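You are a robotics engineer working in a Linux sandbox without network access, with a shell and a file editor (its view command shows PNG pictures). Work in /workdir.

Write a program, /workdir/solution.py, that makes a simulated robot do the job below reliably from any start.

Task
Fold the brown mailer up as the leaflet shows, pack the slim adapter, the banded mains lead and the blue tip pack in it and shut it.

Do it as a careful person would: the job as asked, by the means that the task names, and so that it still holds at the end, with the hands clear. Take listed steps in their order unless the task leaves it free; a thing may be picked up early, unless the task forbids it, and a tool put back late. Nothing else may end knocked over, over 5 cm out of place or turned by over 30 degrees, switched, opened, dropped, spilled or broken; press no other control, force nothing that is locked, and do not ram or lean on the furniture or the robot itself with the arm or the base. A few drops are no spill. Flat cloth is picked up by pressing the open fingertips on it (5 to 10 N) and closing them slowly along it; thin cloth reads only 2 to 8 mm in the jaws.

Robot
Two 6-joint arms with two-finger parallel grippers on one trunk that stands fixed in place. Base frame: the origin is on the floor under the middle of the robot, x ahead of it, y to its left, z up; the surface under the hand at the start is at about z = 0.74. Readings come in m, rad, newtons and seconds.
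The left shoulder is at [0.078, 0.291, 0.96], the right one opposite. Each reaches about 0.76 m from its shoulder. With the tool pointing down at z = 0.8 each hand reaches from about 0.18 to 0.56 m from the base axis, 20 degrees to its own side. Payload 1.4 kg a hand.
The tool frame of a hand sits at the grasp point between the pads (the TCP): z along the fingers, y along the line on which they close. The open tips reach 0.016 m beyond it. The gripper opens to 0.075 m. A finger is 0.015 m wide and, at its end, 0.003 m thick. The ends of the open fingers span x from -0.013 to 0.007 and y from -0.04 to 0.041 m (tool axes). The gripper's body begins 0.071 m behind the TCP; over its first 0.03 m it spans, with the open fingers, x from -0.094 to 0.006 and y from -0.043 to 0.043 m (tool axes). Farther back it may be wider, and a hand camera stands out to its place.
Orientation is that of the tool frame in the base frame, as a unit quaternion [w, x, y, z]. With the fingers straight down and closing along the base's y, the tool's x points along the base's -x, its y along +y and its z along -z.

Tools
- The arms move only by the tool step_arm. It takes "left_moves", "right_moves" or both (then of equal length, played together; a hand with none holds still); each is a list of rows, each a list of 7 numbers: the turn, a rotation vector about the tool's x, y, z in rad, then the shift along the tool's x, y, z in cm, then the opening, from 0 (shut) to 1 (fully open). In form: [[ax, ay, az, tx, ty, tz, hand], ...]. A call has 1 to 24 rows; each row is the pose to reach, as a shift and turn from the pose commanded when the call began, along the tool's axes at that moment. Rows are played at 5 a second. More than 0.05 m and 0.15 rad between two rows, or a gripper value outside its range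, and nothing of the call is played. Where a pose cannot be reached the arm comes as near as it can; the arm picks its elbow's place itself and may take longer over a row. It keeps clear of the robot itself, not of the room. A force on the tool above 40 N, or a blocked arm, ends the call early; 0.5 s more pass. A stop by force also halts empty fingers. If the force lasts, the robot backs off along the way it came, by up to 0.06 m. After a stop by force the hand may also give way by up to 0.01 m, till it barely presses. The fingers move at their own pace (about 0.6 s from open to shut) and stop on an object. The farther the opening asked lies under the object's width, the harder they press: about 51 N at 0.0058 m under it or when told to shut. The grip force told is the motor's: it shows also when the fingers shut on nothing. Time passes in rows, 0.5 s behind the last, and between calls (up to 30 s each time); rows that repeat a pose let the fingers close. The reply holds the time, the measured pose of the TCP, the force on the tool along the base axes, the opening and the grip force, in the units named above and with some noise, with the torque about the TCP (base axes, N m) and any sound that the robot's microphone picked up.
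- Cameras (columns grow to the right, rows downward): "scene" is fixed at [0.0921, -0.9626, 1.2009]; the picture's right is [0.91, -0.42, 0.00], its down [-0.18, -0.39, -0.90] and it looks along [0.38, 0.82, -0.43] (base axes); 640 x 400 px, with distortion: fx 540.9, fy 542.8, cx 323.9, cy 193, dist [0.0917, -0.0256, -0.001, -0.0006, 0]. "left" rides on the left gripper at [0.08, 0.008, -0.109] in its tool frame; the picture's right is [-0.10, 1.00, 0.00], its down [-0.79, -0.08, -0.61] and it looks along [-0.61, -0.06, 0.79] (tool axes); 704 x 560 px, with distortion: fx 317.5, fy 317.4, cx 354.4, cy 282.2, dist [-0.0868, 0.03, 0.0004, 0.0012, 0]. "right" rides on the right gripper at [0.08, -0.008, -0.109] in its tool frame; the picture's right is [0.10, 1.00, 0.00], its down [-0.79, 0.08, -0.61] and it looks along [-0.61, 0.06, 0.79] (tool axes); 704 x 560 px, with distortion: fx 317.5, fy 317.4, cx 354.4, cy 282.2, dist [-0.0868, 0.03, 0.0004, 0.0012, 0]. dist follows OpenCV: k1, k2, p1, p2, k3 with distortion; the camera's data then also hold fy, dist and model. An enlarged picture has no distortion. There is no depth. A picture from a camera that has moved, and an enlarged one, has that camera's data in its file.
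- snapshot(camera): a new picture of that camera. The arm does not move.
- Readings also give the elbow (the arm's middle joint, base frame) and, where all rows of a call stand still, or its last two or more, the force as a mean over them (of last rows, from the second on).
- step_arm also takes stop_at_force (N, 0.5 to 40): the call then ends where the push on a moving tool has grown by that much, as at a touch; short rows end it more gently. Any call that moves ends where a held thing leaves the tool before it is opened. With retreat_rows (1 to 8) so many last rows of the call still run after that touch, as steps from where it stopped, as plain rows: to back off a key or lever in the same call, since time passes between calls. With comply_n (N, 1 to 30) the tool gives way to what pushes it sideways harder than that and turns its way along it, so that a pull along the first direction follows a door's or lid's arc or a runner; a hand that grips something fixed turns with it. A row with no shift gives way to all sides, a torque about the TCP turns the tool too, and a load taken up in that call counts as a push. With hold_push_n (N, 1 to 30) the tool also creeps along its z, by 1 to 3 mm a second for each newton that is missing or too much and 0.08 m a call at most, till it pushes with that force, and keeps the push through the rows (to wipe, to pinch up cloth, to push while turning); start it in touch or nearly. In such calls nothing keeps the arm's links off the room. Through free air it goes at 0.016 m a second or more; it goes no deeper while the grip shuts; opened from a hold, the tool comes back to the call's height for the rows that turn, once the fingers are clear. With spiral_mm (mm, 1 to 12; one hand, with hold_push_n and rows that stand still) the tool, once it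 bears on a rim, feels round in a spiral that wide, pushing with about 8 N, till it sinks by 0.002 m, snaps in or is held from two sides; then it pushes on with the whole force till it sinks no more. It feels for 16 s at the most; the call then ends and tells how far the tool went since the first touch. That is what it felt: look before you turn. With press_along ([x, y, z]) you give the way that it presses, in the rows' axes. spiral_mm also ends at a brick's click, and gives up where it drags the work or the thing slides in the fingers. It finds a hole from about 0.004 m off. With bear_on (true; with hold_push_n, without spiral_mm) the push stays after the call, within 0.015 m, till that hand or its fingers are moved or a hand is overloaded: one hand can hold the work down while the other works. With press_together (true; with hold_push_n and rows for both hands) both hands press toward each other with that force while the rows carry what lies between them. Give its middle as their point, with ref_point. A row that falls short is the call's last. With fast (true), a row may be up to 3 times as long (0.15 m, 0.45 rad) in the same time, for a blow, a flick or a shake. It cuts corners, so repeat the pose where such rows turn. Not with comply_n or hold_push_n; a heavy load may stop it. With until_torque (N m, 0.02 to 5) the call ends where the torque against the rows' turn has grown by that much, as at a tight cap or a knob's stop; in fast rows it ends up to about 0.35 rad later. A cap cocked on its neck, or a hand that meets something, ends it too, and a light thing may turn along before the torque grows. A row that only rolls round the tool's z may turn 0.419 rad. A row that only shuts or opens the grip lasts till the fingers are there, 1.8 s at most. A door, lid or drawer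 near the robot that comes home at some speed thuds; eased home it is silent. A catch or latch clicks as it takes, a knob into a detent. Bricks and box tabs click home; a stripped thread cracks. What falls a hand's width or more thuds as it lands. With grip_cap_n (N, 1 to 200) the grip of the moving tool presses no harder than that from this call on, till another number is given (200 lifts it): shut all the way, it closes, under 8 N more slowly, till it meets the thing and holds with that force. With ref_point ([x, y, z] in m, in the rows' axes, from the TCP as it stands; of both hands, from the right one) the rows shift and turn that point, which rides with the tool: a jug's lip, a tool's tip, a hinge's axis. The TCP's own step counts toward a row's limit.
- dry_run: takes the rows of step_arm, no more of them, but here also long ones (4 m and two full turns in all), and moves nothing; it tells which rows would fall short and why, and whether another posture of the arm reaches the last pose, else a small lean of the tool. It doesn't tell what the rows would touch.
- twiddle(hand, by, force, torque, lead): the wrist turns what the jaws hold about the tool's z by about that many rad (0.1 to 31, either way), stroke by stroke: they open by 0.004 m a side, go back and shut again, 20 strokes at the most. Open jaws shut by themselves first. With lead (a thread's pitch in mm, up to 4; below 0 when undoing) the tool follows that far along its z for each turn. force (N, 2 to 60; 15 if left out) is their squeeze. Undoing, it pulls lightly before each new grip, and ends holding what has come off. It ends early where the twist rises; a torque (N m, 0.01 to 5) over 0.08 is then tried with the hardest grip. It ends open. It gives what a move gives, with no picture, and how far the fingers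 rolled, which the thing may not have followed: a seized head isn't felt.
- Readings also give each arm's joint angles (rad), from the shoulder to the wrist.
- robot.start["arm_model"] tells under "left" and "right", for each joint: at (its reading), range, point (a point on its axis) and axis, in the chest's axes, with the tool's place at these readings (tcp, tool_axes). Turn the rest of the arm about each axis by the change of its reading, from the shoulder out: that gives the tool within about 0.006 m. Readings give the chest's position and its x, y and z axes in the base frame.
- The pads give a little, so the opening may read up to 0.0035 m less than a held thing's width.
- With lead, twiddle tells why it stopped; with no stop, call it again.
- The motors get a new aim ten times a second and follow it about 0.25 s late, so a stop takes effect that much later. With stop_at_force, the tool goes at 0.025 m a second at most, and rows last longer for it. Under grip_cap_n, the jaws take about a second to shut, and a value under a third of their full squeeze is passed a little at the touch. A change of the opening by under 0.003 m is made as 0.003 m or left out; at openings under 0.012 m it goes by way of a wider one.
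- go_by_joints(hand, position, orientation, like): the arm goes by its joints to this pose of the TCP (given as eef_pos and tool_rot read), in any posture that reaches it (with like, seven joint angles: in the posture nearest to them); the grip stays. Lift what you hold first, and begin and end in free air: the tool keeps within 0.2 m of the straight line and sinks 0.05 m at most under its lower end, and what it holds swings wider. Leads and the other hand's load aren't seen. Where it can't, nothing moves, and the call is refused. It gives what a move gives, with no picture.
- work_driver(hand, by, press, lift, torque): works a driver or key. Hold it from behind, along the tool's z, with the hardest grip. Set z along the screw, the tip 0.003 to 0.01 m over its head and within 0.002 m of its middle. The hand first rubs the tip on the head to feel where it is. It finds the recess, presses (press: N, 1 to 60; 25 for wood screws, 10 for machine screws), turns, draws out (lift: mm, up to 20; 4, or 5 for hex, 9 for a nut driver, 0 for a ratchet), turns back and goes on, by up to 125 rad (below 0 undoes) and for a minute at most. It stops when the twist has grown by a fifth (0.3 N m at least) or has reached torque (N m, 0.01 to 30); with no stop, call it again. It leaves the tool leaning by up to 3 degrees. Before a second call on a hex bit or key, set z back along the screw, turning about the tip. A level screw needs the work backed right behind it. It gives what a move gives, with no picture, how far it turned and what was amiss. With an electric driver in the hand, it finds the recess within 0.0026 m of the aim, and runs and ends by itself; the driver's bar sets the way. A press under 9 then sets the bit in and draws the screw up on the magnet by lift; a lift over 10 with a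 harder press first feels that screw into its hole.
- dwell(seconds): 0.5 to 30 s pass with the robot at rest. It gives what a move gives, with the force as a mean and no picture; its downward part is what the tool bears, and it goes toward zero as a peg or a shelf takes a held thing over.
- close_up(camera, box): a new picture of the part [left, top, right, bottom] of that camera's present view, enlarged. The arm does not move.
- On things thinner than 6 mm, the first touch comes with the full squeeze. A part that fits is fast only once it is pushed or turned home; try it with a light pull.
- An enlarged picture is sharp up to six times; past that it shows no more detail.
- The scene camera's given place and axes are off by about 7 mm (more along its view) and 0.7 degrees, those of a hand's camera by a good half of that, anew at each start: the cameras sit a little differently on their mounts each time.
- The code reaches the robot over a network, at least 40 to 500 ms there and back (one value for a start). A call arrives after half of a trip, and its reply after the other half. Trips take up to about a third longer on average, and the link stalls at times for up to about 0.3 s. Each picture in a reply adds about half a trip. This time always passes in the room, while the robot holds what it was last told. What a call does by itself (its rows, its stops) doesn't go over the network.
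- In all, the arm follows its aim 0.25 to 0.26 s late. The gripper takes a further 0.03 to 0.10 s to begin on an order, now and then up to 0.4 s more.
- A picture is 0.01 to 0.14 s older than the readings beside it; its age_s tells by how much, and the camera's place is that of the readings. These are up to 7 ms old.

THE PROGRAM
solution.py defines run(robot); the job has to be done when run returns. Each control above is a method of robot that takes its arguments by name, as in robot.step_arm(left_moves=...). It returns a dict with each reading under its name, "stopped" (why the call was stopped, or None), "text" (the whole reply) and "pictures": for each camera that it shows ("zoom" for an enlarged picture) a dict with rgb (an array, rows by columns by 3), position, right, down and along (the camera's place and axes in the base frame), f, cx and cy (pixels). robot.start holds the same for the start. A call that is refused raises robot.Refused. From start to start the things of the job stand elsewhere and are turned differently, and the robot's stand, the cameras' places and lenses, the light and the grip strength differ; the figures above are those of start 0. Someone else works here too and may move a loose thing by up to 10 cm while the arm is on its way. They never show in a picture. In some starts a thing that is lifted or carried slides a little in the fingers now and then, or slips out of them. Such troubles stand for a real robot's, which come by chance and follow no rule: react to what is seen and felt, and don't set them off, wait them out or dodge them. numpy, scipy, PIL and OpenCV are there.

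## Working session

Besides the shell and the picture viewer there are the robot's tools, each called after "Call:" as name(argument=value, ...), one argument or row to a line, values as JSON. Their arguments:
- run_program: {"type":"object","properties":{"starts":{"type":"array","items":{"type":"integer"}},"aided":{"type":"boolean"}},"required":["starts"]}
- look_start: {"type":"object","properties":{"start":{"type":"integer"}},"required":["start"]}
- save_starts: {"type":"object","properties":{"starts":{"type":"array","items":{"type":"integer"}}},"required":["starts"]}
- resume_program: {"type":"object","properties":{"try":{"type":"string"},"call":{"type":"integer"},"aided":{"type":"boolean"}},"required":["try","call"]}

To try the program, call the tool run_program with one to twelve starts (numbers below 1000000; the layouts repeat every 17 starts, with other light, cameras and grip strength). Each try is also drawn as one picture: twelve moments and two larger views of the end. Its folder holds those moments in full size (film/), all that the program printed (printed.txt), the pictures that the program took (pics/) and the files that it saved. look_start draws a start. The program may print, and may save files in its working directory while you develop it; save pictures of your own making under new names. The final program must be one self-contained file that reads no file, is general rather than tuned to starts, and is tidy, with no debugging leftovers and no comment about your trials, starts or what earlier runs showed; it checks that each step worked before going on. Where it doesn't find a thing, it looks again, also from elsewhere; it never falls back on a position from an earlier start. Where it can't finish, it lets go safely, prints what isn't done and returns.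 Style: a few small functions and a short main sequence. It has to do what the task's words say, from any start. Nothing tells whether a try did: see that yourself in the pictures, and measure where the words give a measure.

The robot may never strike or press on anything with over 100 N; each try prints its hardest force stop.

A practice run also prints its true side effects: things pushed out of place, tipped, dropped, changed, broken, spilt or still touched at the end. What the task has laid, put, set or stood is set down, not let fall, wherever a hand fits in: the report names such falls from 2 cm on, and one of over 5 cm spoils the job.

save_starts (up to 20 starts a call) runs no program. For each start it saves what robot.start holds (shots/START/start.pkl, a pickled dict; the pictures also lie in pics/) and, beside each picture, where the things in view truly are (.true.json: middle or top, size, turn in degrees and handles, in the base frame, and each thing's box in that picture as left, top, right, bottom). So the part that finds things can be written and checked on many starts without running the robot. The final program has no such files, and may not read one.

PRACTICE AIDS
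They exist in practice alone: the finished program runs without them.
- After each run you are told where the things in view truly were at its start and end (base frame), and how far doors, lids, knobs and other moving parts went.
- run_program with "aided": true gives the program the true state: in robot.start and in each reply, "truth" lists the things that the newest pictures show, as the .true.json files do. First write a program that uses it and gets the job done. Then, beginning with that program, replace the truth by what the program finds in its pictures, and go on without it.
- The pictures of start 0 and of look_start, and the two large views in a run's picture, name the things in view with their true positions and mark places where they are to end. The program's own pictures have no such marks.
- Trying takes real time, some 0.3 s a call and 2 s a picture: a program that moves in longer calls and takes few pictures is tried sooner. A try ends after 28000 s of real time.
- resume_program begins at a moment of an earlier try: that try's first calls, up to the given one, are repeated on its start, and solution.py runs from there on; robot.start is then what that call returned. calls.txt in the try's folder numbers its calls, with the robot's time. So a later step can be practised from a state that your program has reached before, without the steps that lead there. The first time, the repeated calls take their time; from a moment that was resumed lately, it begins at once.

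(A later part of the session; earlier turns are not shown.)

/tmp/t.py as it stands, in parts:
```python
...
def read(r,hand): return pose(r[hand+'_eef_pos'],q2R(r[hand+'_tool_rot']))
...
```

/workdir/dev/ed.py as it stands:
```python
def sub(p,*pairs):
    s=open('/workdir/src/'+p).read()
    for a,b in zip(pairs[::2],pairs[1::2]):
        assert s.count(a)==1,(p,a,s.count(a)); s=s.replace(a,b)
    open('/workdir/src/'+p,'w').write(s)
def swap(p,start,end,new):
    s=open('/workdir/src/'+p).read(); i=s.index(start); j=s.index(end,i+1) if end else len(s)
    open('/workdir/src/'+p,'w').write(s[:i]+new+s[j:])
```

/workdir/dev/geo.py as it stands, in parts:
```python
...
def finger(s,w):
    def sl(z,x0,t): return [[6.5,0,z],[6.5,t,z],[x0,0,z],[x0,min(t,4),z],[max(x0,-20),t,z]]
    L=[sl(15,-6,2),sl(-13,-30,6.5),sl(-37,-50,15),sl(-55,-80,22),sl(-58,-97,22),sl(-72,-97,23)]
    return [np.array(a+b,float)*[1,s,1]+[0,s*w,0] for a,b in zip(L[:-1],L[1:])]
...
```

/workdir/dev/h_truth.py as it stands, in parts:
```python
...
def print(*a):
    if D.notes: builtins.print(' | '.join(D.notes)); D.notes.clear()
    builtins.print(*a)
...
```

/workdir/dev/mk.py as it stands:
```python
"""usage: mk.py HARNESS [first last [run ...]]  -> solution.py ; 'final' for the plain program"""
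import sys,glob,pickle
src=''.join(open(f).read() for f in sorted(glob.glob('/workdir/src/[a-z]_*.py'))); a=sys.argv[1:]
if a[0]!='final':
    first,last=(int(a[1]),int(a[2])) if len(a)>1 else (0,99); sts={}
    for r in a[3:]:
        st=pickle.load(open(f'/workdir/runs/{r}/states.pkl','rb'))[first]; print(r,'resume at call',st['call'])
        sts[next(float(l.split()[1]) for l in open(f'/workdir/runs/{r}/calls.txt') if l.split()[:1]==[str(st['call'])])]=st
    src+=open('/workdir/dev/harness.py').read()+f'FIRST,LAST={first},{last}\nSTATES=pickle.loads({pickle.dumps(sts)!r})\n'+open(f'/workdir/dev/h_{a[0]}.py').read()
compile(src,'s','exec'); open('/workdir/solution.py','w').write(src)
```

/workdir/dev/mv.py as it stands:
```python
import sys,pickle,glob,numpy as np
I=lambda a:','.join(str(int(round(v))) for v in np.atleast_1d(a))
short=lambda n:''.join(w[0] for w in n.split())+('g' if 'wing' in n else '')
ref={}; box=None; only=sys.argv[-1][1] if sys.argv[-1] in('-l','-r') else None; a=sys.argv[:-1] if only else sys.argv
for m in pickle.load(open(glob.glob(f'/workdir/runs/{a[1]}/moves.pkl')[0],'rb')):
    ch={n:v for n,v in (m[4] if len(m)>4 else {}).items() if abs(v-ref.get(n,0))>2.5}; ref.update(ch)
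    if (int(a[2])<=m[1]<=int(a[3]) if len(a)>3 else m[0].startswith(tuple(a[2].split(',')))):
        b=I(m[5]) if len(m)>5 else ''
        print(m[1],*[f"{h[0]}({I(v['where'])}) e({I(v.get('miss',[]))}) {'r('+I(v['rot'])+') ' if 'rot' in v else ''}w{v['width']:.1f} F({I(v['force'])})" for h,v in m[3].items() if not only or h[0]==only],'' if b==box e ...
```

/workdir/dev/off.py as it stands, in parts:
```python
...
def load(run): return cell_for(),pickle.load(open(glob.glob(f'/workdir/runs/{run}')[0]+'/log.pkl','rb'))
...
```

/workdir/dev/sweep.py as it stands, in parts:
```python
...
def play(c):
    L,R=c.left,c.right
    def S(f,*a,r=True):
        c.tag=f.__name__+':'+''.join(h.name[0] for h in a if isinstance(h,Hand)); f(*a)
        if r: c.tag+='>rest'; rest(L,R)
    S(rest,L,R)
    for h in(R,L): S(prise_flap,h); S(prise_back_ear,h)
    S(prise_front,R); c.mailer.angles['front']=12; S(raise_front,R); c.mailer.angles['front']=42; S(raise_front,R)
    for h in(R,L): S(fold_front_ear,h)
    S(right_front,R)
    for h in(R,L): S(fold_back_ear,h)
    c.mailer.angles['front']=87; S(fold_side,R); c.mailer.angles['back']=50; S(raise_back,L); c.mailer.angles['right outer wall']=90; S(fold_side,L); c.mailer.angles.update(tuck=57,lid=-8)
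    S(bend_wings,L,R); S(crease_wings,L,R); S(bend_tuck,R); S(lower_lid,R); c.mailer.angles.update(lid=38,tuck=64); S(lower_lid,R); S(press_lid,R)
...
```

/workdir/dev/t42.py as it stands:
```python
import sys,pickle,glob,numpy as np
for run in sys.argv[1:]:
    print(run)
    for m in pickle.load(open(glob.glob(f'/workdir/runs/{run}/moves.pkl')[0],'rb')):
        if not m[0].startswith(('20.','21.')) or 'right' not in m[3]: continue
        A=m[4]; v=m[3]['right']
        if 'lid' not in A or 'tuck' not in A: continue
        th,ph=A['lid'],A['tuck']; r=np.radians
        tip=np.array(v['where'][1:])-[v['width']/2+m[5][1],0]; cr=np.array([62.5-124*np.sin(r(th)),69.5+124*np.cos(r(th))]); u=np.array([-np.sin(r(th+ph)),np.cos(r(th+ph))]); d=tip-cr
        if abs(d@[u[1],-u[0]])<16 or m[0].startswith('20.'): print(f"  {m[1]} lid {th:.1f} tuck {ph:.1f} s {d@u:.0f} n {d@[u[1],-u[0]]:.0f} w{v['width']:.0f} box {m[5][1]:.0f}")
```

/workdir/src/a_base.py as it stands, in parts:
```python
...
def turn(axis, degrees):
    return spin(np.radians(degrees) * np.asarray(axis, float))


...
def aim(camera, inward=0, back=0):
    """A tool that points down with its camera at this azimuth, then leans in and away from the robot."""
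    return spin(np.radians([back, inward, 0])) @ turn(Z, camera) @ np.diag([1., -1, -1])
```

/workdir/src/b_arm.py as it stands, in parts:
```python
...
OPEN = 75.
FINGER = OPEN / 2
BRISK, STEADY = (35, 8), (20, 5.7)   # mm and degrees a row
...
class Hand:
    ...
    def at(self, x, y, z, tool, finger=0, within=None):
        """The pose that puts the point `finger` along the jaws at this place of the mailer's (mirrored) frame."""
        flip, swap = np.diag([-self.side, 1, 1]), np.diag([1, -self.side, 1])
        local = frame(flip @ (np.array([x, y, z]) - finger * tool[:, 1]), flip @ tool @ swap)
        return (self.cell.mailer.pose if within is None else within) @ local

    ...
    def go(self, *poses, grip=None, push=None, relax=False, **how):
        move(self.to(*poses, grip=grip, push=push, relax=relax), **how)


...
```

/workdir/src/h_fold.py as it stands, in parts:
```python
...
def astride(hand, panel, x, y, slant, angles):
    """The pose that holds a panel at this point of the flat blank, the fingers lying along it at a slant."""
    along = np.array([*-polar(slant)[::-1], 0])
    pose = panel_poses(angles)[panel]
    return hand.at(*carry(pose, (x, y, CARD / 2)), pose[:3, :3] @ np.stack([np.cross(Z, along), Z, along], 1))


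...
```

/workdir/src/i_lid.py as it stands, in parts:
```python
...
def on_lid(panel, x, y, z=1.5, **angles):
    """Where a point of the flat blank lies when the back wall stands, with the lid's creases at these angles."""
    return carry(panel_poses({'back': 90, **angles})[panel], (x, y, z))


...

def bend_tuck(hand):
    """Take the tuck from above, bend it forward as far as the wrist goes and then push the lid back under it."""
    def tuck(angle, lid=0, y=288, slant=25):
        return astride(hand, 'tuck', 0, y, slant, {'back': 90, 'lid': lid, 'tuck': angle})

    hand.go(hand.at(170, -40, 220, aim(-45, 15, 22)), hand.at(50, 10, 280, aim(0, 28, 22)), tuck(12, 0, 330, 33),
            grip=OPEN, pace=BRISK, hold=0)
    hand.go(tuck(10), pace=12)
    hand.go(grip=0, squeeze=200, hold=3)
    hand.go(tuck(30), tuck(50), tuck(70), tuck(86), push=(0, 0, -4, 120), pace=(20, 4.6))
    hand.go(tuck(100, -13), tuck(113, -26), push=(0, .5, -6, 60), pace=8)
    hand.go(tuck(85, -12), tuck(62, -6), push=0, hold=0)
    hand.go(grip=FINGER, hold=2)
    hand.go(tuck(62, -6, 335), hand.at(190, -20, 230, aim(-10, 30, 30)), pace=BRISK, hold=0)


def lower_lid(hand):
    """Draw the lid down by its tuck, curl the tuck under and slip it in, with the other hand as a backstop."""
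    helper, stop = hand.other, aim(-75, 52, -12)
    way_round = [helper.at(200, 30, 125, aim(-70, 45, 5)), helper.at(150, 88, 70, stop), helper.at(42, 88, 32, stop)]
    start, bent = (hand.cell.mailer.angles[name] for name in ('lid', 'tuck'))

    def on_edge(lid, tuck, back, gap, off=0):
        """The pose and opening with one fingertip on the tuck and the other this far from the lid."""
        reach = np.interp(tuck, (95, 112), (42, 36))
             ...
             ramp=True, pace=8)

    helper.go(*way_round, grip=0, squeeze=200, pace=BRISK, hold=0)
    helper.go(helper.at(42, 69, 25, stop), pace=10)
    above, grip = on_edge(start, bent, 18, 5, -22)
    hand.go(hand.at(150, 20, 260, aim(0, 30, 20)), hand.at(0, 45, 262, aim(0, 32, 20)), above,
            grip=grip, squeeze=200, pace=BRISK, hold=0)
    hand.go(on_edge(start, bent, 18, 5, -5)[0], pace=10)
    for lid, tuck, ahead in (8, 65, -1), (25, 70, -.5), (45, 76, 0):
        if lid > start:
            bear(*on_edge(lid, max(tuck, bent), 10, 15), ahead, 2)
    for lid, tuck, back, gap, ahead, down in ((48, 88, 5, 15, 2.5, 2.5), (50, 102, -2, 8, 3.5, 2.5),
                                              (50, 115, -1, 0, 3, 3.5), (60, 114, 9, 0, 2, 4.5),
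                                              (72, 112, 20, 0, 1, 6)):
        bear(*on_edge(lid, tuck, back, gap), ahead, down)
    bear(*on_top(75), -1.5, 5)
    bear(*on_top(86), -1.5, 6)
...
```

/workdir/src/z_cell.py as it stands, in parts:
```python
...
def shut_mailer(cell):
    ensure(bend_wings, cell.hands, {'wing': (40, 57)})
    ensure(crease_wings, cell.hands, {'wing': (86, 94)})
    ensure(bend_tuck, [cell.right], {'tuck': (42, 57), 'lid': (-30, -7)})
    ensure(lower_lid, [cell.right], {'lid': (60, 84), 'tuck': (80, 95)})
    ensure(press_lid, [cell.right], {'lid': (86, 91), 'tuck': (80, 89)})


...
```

Call:
resume_program(
  try="095_start4",
  call=465,
  aided=true,
)

```text
start 4: the program ran to its end; ended at 771 s after 42 calls; force stops 0; side effects: none; picture: runs/104_start4/film.png
truly, at the start (base frame, m): brown mailer middle [0.407, -0.023, 0.741], turned -67.0 degrees; slim adapter middle [0.328, 0.297, 0.753], turned 65.0 degrees; brown mailer inside top [0.411, -0.021, 0.743], turned -67.0 degrees; banded mains lead middle [0.544, 0.308, 0.749], turned -49.0 degrees; blue tip pack middle [0.474, -0.341, 0.749], turned -38.0 degrees; brown mailer left inner wall middle [0.325, 0.173, 0.741], turned to 0.0 degrees (shut 90.0, open 0.0); brown mailer front wall middle [0.317, -0.06, 0.741], turned to 0.0 degrees (shut 90.0, open 0.0); brown mailer left wall top middle [0.339, 0.139, 0.741], turned to 0.0 degrees (shut 90.0, open 0.0); brown mailer left outer wall middle [0.354, 0.104, 0.741], turned to 0.0 degrees (shut 90.0, open 0.0); brown mailer right front ear middle [0.367, -0.179, 0.741], turned to -0.0 degrees (shut 90.0, open 0.0); brown mailer left back ear middle [0.446, 0.134, 0.741], turned to 0.0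 degrees (shut 90.0, open 0.0); brown mailer right outer wall middle [0.46, -0.149, 0.741], turned to 0.0 degrees (shut 90.0, open 0.0); brown mailer left front ear middle [0.268, 0.059, 0.741], turned to -0.0 degrees (shut 90.0, open 0.0); brown mailer right wall top middle [0.474, -0.184, 0.741], turned to 0.0 degrees (shut 90.0, open 0.0); brown mailer left lid wing middle [0.542, 0.161, 0.741], turned to 0.0 degrees (shut 90.0, open 0.0); brown mailer right inner wall middle [0.489, -0.218, 0.741], turned to 0.0 degrees (shut 90.0, open 0.0)
truly, at the end (base frame, m): brown mailer right wall top middle [0.377, -0.095, 0.81], turned to 81.5 degrees (shut 90.0, open 0.0); brown mailer left wall top middle [0.362, 0.104, 0.81], turned to 82.1 degrees (shut 90.0, open 0.0); brown mailer right front ear middle [0.342, -0.098, 0.775], turned to 89.6 degrees (shut 90.0, open 0.0); brown mailer right lid wing middle [0.378, -0.086, 0.782], turned to 93.0 degrees (shut 90.0, open 0.0); brown mailer right outer wall middle [0.378, -0.099, 0.776], turned to 89.7 degrees (shut 90.0, open 0.0); brown mailer right inner wall middle [0.377, -0.092, 0.777], turned to 97.8 degrees (shut 90.0, open 0.0); brown mailer left outer wall middle [0.362, 0.108, 0.776], turned to 89.6 degrees (shut 90.0, open 0.0); brown mailer left lid wing middle [0.364, 0.095, 0.782], turned to 93.4 degrees (shut 90.0, open 0.0); brown mailer left front ear middle [0.327, 0.102, 0.775], turned to 89.6 degrees (shut 90.0, open 0.0); brown mailer left inner wall middle [0.362, 0.101, 0.777], turned to 97.3 degrees (shut 90.0, open 0.0); brown mailer lid middle [0.371, 0.004, 0.807], turned to 91.5 degrees (shut 90.0, open 0.0); brown mailer front wall middle [0.306, 0.0, 0.775], turned to 89.3 degrees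 (shut 90.0, open 0.0); brown mailer tuck flap middle [0.309, 0.0, 0.774], turned to 88.1 degrees (shut 90.0, open 0.0); brown mailer back wall middle [0.433, 0.009, 0.776], turned to 90.6 degrees (shut 90.0, open 0.0); leaflet middle [0.711, -0.356, 0.873], turned -82.0 degrees; tape measure middle [0.495, 0.575, 0.773], turned -20.0 degrees
truly, parts that move: brown mailer left inner wall turns from 90 (shut) to 0 (open) degrees: 0 at the start, 0 to 97.7 on the way, 97.3 at the end; brown mailer front wall turns from 90 (shut) to 0 (open) degrees: 0 at the start, 0 to 89.5 on the way, 89.3 at the end; brown mailer left wall top turns from 90 (shut) to 0 (open) degrees: 0 at the start, 0 to 82.1 on the way, 82.1 at the end; brown mailer left outer wall turns from 90 (shut) to 0 (open) degrees: 0 at the start, 0 to 89.7 on the way, 89.6 at the end; brown mailer right front ear turns from 90 (shut) to 0 (open) degrees: -0 at the start, -0 to 89.6 on the way, 89.6 at the end; brown mailer left back ear turns from 90 (shut) to 0 (open) degrees: 0 at the start, 0 to 0 on the way, 0 at the end; brown mailer right outer wall turns from 90 (shut) to 0 (open) degrees: 0 at the start, 0 to 89.7 on the way, 89.7 at the end; brown mailer left front ear turns from 90 (shut) to 0 (open) degrees: -0 at the start, -0 to 89.6 on the way, 89.6 at the end
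20 l-6 t63 moved -3,8,1 !l0 !t53 | 21 l89 t104 moved 3,-7,1 !t89 | 22 l90 !t88
The mailer is folded, packed and shut.
t 770 calls 507 real 71
```

```bash
cd /workdir/dev; python3 mv.py 104_start4 20.,21.,22. -r | cut -c1-110; python3 t42.py 104_start4 | tail -14
```

```text
466 r(0,52,262) e(-1,2,-4) r(0,0,0) w75.1 F(-6,-3,-4) [-1,-1,0] f89 b90 rfe90 rbe90 row90 rwt81 riw98 rwg93 lf
467 r(-2,58,222) e(-1,0,-3) r(0,0,0) w75.1 F(-4,-3,-3) 
468 r(0,58,223) e(0,-1,-2) r(0,0,-1) w2.0 F(-3,-3,0) [0,1,-1] t8
469 r(-1,31,194) e(-1,-1,-2) r(0,0,0) w2.0 F(1,0,6) [0,-1,0] t85
470 r(0,86,185) e(-1,-2,2) r(1,0,0) w2.0 F(-2,-2,8) [0,1,0] l-3 t104
471 r(-2,52,211) e(-2,2,0) r(1,0,0) w2.0 F(0,1,0) [-3,9,0] l0 t57
472 r(-1,51,211) e(-1,0,0) r(0,0,0) w37.1 F(-1,1,-3)  t53
473 r(199,-14,230) e(9,6,0) r(2,-1,-2) w37.1 F(0,1,-3) [-3,9,1]
474 r(162,-42,200) e(-1,-1,0) r(0,0,0) w75.1 F(-5,0,-2) 
477 [0,1,0]
478 [-1,-1,1]
479 r(-37,76,241) e(-2,0,-4) r(0,0,0) w46.9 F(-4,-5,-3) 
480 r(-33,69,229) e(0,0,-1) r(0,0,0) w46.9 F(5,4,1) 
481 r(-34,32,211) e(0,-1,-1) r(-1,0,0) w52.7 F(6,3,2)  l11 t61
482 r(-32,-1,186) e(1,0,0) r(-1,0,0) w55.8 F(5,3,3)  l29 t66
483 r(-32,-32,141) e(1,-4,-3) r(-2,0,0) w64.9 F(4,3,3)  l50 t71
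484 r(-31,-23,126) e(2,-2,-2) r(-1,0,0) w74.1 F(-6,-3,2)  t86
485 r(-33,-15,115) e(2,0,-1) r(0,0,0) w74.1 F(-8,-3,2)  t102
486 r(-33,-15,114) e(2,1,-2) r(0,0,0) w53.7 F(1,2,3)  t120
487 r(-33,-23,100) e(1,0,-2) r(0,-1,0) w53.7 F(1,2,5)  l63
488 r(-33,-28,79) e(-1,-2,-4) r(0,-1,1) w55.8 F(2,3,3)  l77
489 r(-30,-38,85) e(4,3,-5) r(1,-1,0) w74.8 F(-1,-3,3) [1,-7,1] t99
490 r(-30,-44,72) e(6,1,-4) r(0,-1,0) w74.8 F(3,0,9)  l91 t89
491 r(-33,-38,88) e(1,3,0) r(0,0,0) w74.5 F(0,-1,-3) 
492 r(-36,-37,159) e(-1,5,1) r(1,1,0) w74.5 F(-1,0,-2) 
493 
494 r(164,-49,202) e(-1,3,2) r(0,0,0) w74.5 F(0,1,-2) 
497 r(24,-32,133) e(0,0,-2) r(0,0,0) w0.0 F(0,0,2) [-1,1,0]
498 r(29,-37,93) e(4,-4,-5) r(-1,-1,0) w0.0 F(0,0,2) 
499 r(33,-45,76) e(8,-7,-9) r(-2,-2,0) w0.0 F(1,0,2) 
500 r(33,-46,70) e(8,-6,-5) r(-2,-2,-1) w0.0 F(1,-1,8) 
501 r(32,-46,70) e(7,-6,0) r(-2,-2,-1) w0.0 F(0,-1,16) 
502 r(32,-47,69) e(7,-7,-1) r(-2,-2,-1) w0.0 F(0,-2,18) 
503 r(32,-45,70) e(7,-5,0) r(-1,-2,-1) w0.0 F(-1,-3,10) 
504 r(27,-37,120) e(1,2,0) r(0,-1,-1) w0.0 F(-1,1,-2) 
505 r(162,-49,202) e(1,0,2) r(0,0,0) w74.8 F(0,-1,-2) 
  473 lid 0.2 tuck 52.9 s 105 n -33 w37 box 9
  474 lid 0.2 tuck 52.9 s 125 n -85 w75 box 9
  481 lid 11.2 tuck 60.7 s 36 n 9 w53 box -1
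  482 lid 28.6 tuck 66.0 s 31 n 10 w56 box -1
  483 lid 50.5 tuck 71.0 s 30 n 9 w65 box -1
  484 lid 52.1 tuck 86.1 s 30 n 5 w74 box -1
  485 lid 52.8 tuck 102.2 s 33 n 1 w74 box -1
  486 lid 52.5 tuck 120.2 s 31 n 1 w54 box -1
  487 lid 62.8 tuck 120.4 s 26 n 3 w54 box -1
  488 lid 76.6 tuck 119.4 s 19 n 3 w56 box -1
  489 lid 77.7 tuck 99.1 s 12 n 10 w75 box -7
  490 lid 91.0 tuck 88.6 s -5 n 13 w75 box -7
  491 lid 91.0 tuck 88.6 s -21 n 7 w74 box -7
  492 lid 91.0 tuck 88.6 s -92 n 7 w74 box -7
```

```bash
cd /workdir/dev; python3 - <<'E'
import pickle
for m in pickle.load(open('/workdir/runs/104_start4/moves.pkl','rb'))[:30]: print(m[1],m[6],round(m[4].get('lid',0),1),round(m[4].get('back',0),1),end=' | ')
E
python3 - <<'E'
import pickle
L=pickle.load(open('/workdir/runs/104_start4/log.pkl','rb'))
for e in L[:2]+L[-2:]:
    print([(t['name'],t['centre'],t['yaw'],t.get('tilt')) for t in e['truth'] if t['name'] in ('slim adapter','banded mains lead','blue tip pack','brown mailer')])
S=pickle.load(open('/workdir/runs/095_start4/states.pkl','rb'))[20]['truth']
print([(t['name'],t['centre'],t['yaw'],t.get('tilt')) for t in S.values() if t['name'] in ('slim adapter','banded mains lead','blue tip pack','brown mailer')])
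E
```

```text
466 0 -1.4 89.5 | 467 0 -1.4 89.5 | 468 0 1.5 89.6 | 469 0 2.1 89.4 | 470 12 -2.6 88.4 | 471 0 0.1 89.0 | 472 0 0.2 89.3 | 473 0 0.2 89.3 | 474 0 0.2 89.3 | 477 0 0.2 89.3 | 478 0 0.2 89.3 | 479 0 0.2 89.4 | 480 0 0.5 89.5 | 481 0 11.2 91.1 | 482 0 28.6 91.1 | 483 0 50.5 91.1 | 484 0 52.1 91.1 | 485 0 52.8 91.1 | 486 0 52.5 91.0 | 487 0 62.8 91.0 | 488 0 76.6 91.1 | 489 0 77.7 91.1 | 490 0 91.0 91.1 | 491 0 91.0 91.1 | 492 0 91.0 91.1 | 493 0 91.0 91.1 | 494 0 91.0 91.1 | 497 0 91.0 91.1 | 498 0 91.0 91.1 | 499 0 91.0 91.1 | [('brown mailer', [0.378, 0.006, 0.741], -87.0, 0), ('slim adapter', [0.38, 0.055, 0.756], 1.0, 0), ('banded mains lead', [0.381, 0.006, 0.752], 6.0, 0), ('blue tip pack', [0.363, -0.045, 0.752], 3.0, 0)]
[('brown mailer', [0.378, 0.006, 0.741], -87.0, 0), ('slim adapter', [0.38, 0.055, 0.756], 1.0, 0), ('banded mains lead', [0.381, 0.006, 0.752], 6.0, 0), ('blue tip pack', [0.363, -0.045, 0.752], 3.0, 0)]
[('slim adapter', [0.372, 0.054, 0.756], 2.0, 0)]
[('slim adapter', [0.372, 0.054, 0.756], 2.0, 0)]
[('brown mailer', [0.368, 0.003, 0.741], -88.0, 0), ('slim adapter', [0.372, 0.052, 0.756], -1.0, 0), ('banded mains lead', [0.372, 0.003, 0.752], 5.0, 0), ('blue tip pack', [0.353, -0.048, 0.752], 2.0, 0)]
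```

```bash
cd /workdir; python3 - <<'E'
exec(open('dev/ed.py').read())
swap('i_lid.py','def bend_tuck','def lower_lid','''def bend_tuck(hand):
    """Take the tuck from above, bend it forward as far as the wrist goes and push it on with the upper finger."""
    def tuck(angle, y=288, slant=25):
        return astride(hand, 'tuck', 0, y, slant, {'back': 90, 'tuck': angle})

    def upon(angle, lean, grip):
        return hand.at(*on_lid('tuck', 0, 292, 0, lid=2, tuck=angle), turn(X, lean) @ aim(0, 25, 0), -grip / 2)

    hand.go(hand.at(170, -40, 220, aim(-45, 15, 22)), hand.at(50, 10, 280, aim(0, 28, 22)), tuck(12, 330, 33),
            grip=OPEN, pace=BRISK, hold=0)
    hand.go(tuck(10), pace=12)
    hand.go(grip=0, squeeze=200, hold=3)
    hand.go(tuck(30), tuck(50), tuck(70), tuck(86), push=(0, 0, -4, 120), pace=(20, 4.6))
    for angle, lean, grip in (96, 84, 16), (118, 76, FINGER):
        hand.go(upon(angle, lean, grip), grip=grip, push=(0, 1.5, -5.5), ramp=True, pace=6, least=4)
    hand.go(tuck(72), tuck(62), push=0, hold=0)
    hand.go(tuck(62, 335), hand.at(190, -20, 230, aim(-10, 30, 30)), pace=BRISK, hold=0)


''')
sub('z_cell.py',"{'tuck': (42, 57), 'lid': (-30, -7)}","{'tuck': (38, 60), 'lid': (-20, 2)}")
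sub('i_lid.py',"(8, 65, -1), (25, 70, -.5), (45, 76, 0)","(8, 66, -1), (25, 71, -.5), (45, 76, 0)")
E
sed -i "s/tuck=57,lid=-8/tuck=60,lid=2/" dev/sweep.py; cd dev; python3 sweep.py "[(385,0),(365,80),(375,-8),(355,88)]" | grep -E "==|tuck|lid|TROUBLE"; cd ..; python3 dev/mk.py truth 20 99 095_start4 095_start2
```

```text
== 385 0 calls 334 rows 1799
   bend_tuck:r  m0.17r4
== 365 80 calls 334 rows 1792
   lower_lid:r  m0.08l4
== 375 -8 calls 334 rows 1798
   bend_tuck:r  m0.14r4
== 355 88 calls 334 rows 1791
   lower_lid:r  m0.10l4
095_start4 resume at call 465
095_start2 resume at call 455
```

Call:
resume_program(
  try="095_start4",
  call=465,
  aided=true,
)

```text
start 4: the program ran to its end; ended at 770 s after 42 calls; force stops 0; side effects: none; picture: runs/105_start4/film.png
truly, at the start (base frame, m): brown mailer middle [0.407, -0.023, 0.741], turned -67.0 degrees; slim adapter middle [0.328, 0.297, 0.753], turned 65.0 degrees; brown mailer inside top [0.411, -0.021, 0.743], turned -67.0 degrees; banded mains lead middle [0.544, 0.308, 0.749], turned -49.0 degrees; blue tip pack middle [0.474, -0.341, 0.749], turned -38.0 degrees; brown mailer left inner wall middle [0.325, 0.173, 0.741], turned to 0.0 degrees (shut 90.0, open 0.0); brown mailer front wall middle [0.317, -0.06, 0.741], turned to 0.0 degrees (shut 90.0, open 0.0); brown mailer left wall top middle [0.339, 0.139, 0.741], turned to 0.0 degrees (shut 90.0, open 0.0); brown mailer left outer wall middle [0.354, 0.104, 0.741], turned to 0.0 degrees (shut 90.0, open 0.0); brown mailer right front ear middle [0.367, -0.179, 0.741], turned to -0.0 degrees (shut 90.0, open 0.0); brown mailer left back ear middle [0.446, 0.134, 0.741], turned to 0.0 degrees (shut 90.0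, open 0.0); brown mailer right outer wall middle [0.46, -0.149, 0.741], turned to 0.0 degrees (shut 90.0, open 0.0); brown mailer left front ear middle [0.268, 0.059, 0.741], turned to -0.0 degrees (shut 90.0, open 0.0); brown mailer right wall top middle [0.474, -0.184, 0.741], turned to 0.0 degrees (shut 90.0, open 0.0); brown mailer left lid wing middle [0.542, 0.161, 0.741], turned to 0.0 degrees (shut 90.0, open 0.0); brown mailer right inner wall middle [0.489, -0.218, 0.741], turned to 0.0 degrees (shut 90.0, open 0.0)
truly, at the end (base frame, m): brown mailer middle [0.366, 0.002, 0.741], turned -87.0 degrees; brown mailer right wall top middle [0.372, -0.098, 0.81], turned to 81.3 degrees (shut 90.0, open 0.0); brown mailer left wall top middle [0.361, 0.102, 0.81], turned to 81.7 degrees (shut 90.0, open 0.0); brown mailer right front ear middle [0.336, -0.1, 0.775], turned to 89.6 degrees (shut 90.0, open 0.0); brown mailer right lid wing middle [0.372, -0.089, 0.782], turned to 93.0 degrees (shut 90.0, open 0.0); brown mailer right outer wall middle [0.372, -0.102, 0.776], turned to 89.7 degrees (shut 90.0, open 0.0); brown mailer right inner wall middle [0.371, -0.095, 0.777], turned to 98.0 degrees (shut 90.0, open 0.0); brown mailer left outer wall middle [0.361, 0.105, 0.776], turned to 89.7 degrees (shut 90.0, open 0.0); brown mailer left lid wing middle [0.363, 0.092, 0.782], turned to 93.4 degrees (shut 90.0, open 0.0); brown mailer left front ear middle [0.326, 0.1, 0.775], turned to 89.6 degrees (shut 90.0, open 0.0); brown mailer left inner wall middle [0.362, 0.098, 0.777], turned to 97.6 degrees (shut 90.0, open 0.0); brown mailer lid middle [0.367, 0.002, 0.807], turned to 91.5 degrees (shut 90.0, open 0.0); brown mailer front wall middle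 [0.302, -0.002, 0.775], turned to 89.3 degrees (shut 90.0, open 0.0); brown mailer tuck flap middle [0.305, -0.001, 0.774], turned to 88.1 degrees (shut 90.0, open 0.0); brown mailer back wall middle [0.43, 0.005, 0.776], turned to 90.6 degrees (shut 90.0, open 0.0); leaflet middle [0.711, -0.356, 0.873], turned -82.0 degrees
truly, parts that move: brown mailer left inner wall turns from 90 (shut) to 0 (open) degrees: 0 at the start, 0 to 97.7 on the way, 97.6 at the end; brown mailer front wall turns from 90 (shut) to 0 (open) degrees: 0 at the start, 0 to 89.5 on the way, 89.3 at the end; brown mailer left wall top turns from 90 (shut) to 0 (open) degrees: 0 at the start, 0 to 81.7 on the way, 81.7 at the end; brown mailer left outer wall turns from 90 (shut) to 0 (open) degrees: 0 at the start, 0 to 89.7 on the way, 89.7 at the end; brown mailer right front ear turns from 90 (shut) to 0 (open) degrees: -0 at the start, -0 to 89.6 on the way, 89.6 at the end; brown mailer left back ear turns from 90 (shut) to 0 (open) degrees: 0 at the start, 0 to 0 on the way, 0 at the end; brown mailer right outer wall turns from 90 (shut) to 0 (open) degrees: 0 at the start, 0 to 89.7 on the way, 89.7 at the end; brown mailer left front ear turns from 90 (shut) to 0 (open) degrees: -0 at the start, -0 to 89.6 on the way, 89.6 at the end
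20 t48 | 21 l90 t103 !t89 | 22 l90 !t88
The mailer is folded, packed and shut.
t 769 calls 507 real 76
```

```bash
cd /workdir/dev; python3 mv.py 105_start4 20.,21. -r | cut -c1-90; python3 t42.py 105_start4 | tail -14
```

```text
466 r(0,55,262) e(-1,5,-4) r(1,0,-1) w75.1 F(-5,-2,-4) [-1,-1,0] f89 b90 rfe90 rbe90 row90
467 r(-2,58,221) e(-1,0,-4) r(0,0,0) w75.1 F(-4,-3,-3) 
468 r(-1,58,223) e(-1,-1,-2) r(0,0,0) w2.0 F(-4,-4,0) [0,1,0] t8
469 r(-2,31,194) e(-2,-1,-1) r(0,0,0) w2.0 F(0,0,6) [0,0,0] t85
470 r(-2,25,185) e(-2,2,3) r(0,0,0) w16.0 F(1,0,9)  l4
471 r(-1,27,170) e(-2,3,12) r(2,1,0) w37.7 F(-3,-1,4)  t99
472 r(-5,40,221) e(-5,4,13) r(2,2,0) w37.1 F(-1,1,-2)  l2 t49
473 r(196,-10,234) e(6,10,4) r(2,-1,-2) w37.1 F(-3,0,-2) 
474 r(162,-43,199) e(-1,-1,-1) r(0,0,0) w75.1 F(-3,0,-1) 
477 [-1,-1,0]
478 [-1,-2,0]
479 r(-35,58,242) e(0,-2,-4) r(0,0,0) w38.1 F(-2,-4,-2) 
480 r(-32,51,231) e(1,0,-2) r(0,0,0) w38.1 F(5,4,2) 
481 r(-34,29,210) e(-1,-5,-2) r(-1,0,0) w54.1 F(-3,-2,-1)  l11 t64
482 r(-35,-4,187) e(-1,-1,1) r(-1,0,0) w57.1 F(5,3,3)  l26 t71
483 r(-34,-32,143) e(-1,-4,-1) r(-1,0,0) w66.0 F(3,3,3)  l47 t75
484 r(-33,-23,128) e(1,-2,-1) r(0,0,0) w74.1 F(-6,-3,1)  t89
485 r(-35,-15,114) e(0,0,-2) r(0,0,0) w74.1 F(-7,-3,1)  l51 t105
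486 r(-36,-12,115) e(0,4,-1) r(0,0,0) w53.4 F(1,2,4)  t125
487 r(-35,-20,102) e(-1,2,0) r(0,0,1) w53.7 F(2,2,4)  l59
488 r(-35,-26,83) e(-3,1,0) r(1,0,2) w55.1 F(2,3,4)  l72
489 r(-31,-36,85) e(3,5,-4) r(1,-1,0) w75.1 F(-2,-3,3) [-1,-3,1] l78 t100
490 r(-32,-44,72) e(4,1,-4) r(0,-1,0) w75.1 F(3,-1,6)  l91 t89
491 r(-32,-40,88) e(2,1,0) r(0,0,0) w75.1 F(-1,0,-3) [-1,-4,1]
492 r(-35,-40,158) e(0,2,0) r(0,0,0) w75.1 F(-1,1,-3) 
493 
494 r(161,-45,199) e(-1,-1,0) r(0,0,0) w75.1 F(1,1,-3) 
  473 lid 1.6 tuck 49.3 s 94 n -24 w37 box 0
  474 lid 1.6 tuck 49.3 s 112 n -84 w75 box 0
  480 lid 1.7 tuck 49.3 s 43 n 13 w38 box -2
  481 lid 11.0 tuck 63.5 s 39 n 9 w54 box -2
  482 lid 26.1 tuck 70.7 s 37 n 10 w57 box -2
  483 lid 47.4 tuck 74.6 s 35 n 10 w66 box -2
  484 lid 49.2 tuck 89.2 s 35 n 5 w74 box -2
  485 lid 51.0 tuck 105.3 s 38 n 1 w74 box -2
  486 lid 49.5 tuck 125.2 s 35 n 2 w53 box -2
  487 lid 59.4 tuck 124.8 s 31 n 3 w54 box -2
  488 lid 72.4 tuck 124.1 s 25 n 3 w55 box -2
  489 lid 77.6 tuck 99.5 s 11 n 12 w75 box -3
  491 lid 91.0 tuck 88.6 s -21 n 13 w75 box -4
  492 lid 91.0 tuck 88.6 s -91 n 13 w75 box -4
```

```bash
cd /workdir; python3 - <<'E'
exec(open('dev/ed.py').read())
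sub('i_lid.py',"""    for angle, lean, grip in (96, 84, 16), (118, 76, FINGER):
        hand.go(upon(angle, lean, grip), grip=grip, push=(0, 1.5, -5.5), ramp=True, pace=6, least=4)""","""    for angle, lean, grip in (96, 84, 16), (116, 76, FINGER):
        hand.go(upon(angle, lean, grip), grip=grip, push=(0, 2, -7), ramp=True, pace=6, least=4)""","on_lid('tuck', 0, 292, 0, lid=2","on_lid('tuck', 0, 294, 0, lid=2","hand.go(tuck(72), tuck(62), push=0, hold=0)\n    hand.go(tuck(62, 335)","hand.go(tuck(72), tuck(58), push=0, hold=0)\n    hand.go(tuck(58, 335)")
sub('z_cell.py',"(38, 60)","(38, 55)")
E
python3 dev/mk.py truth
```

```text
(no output)
```

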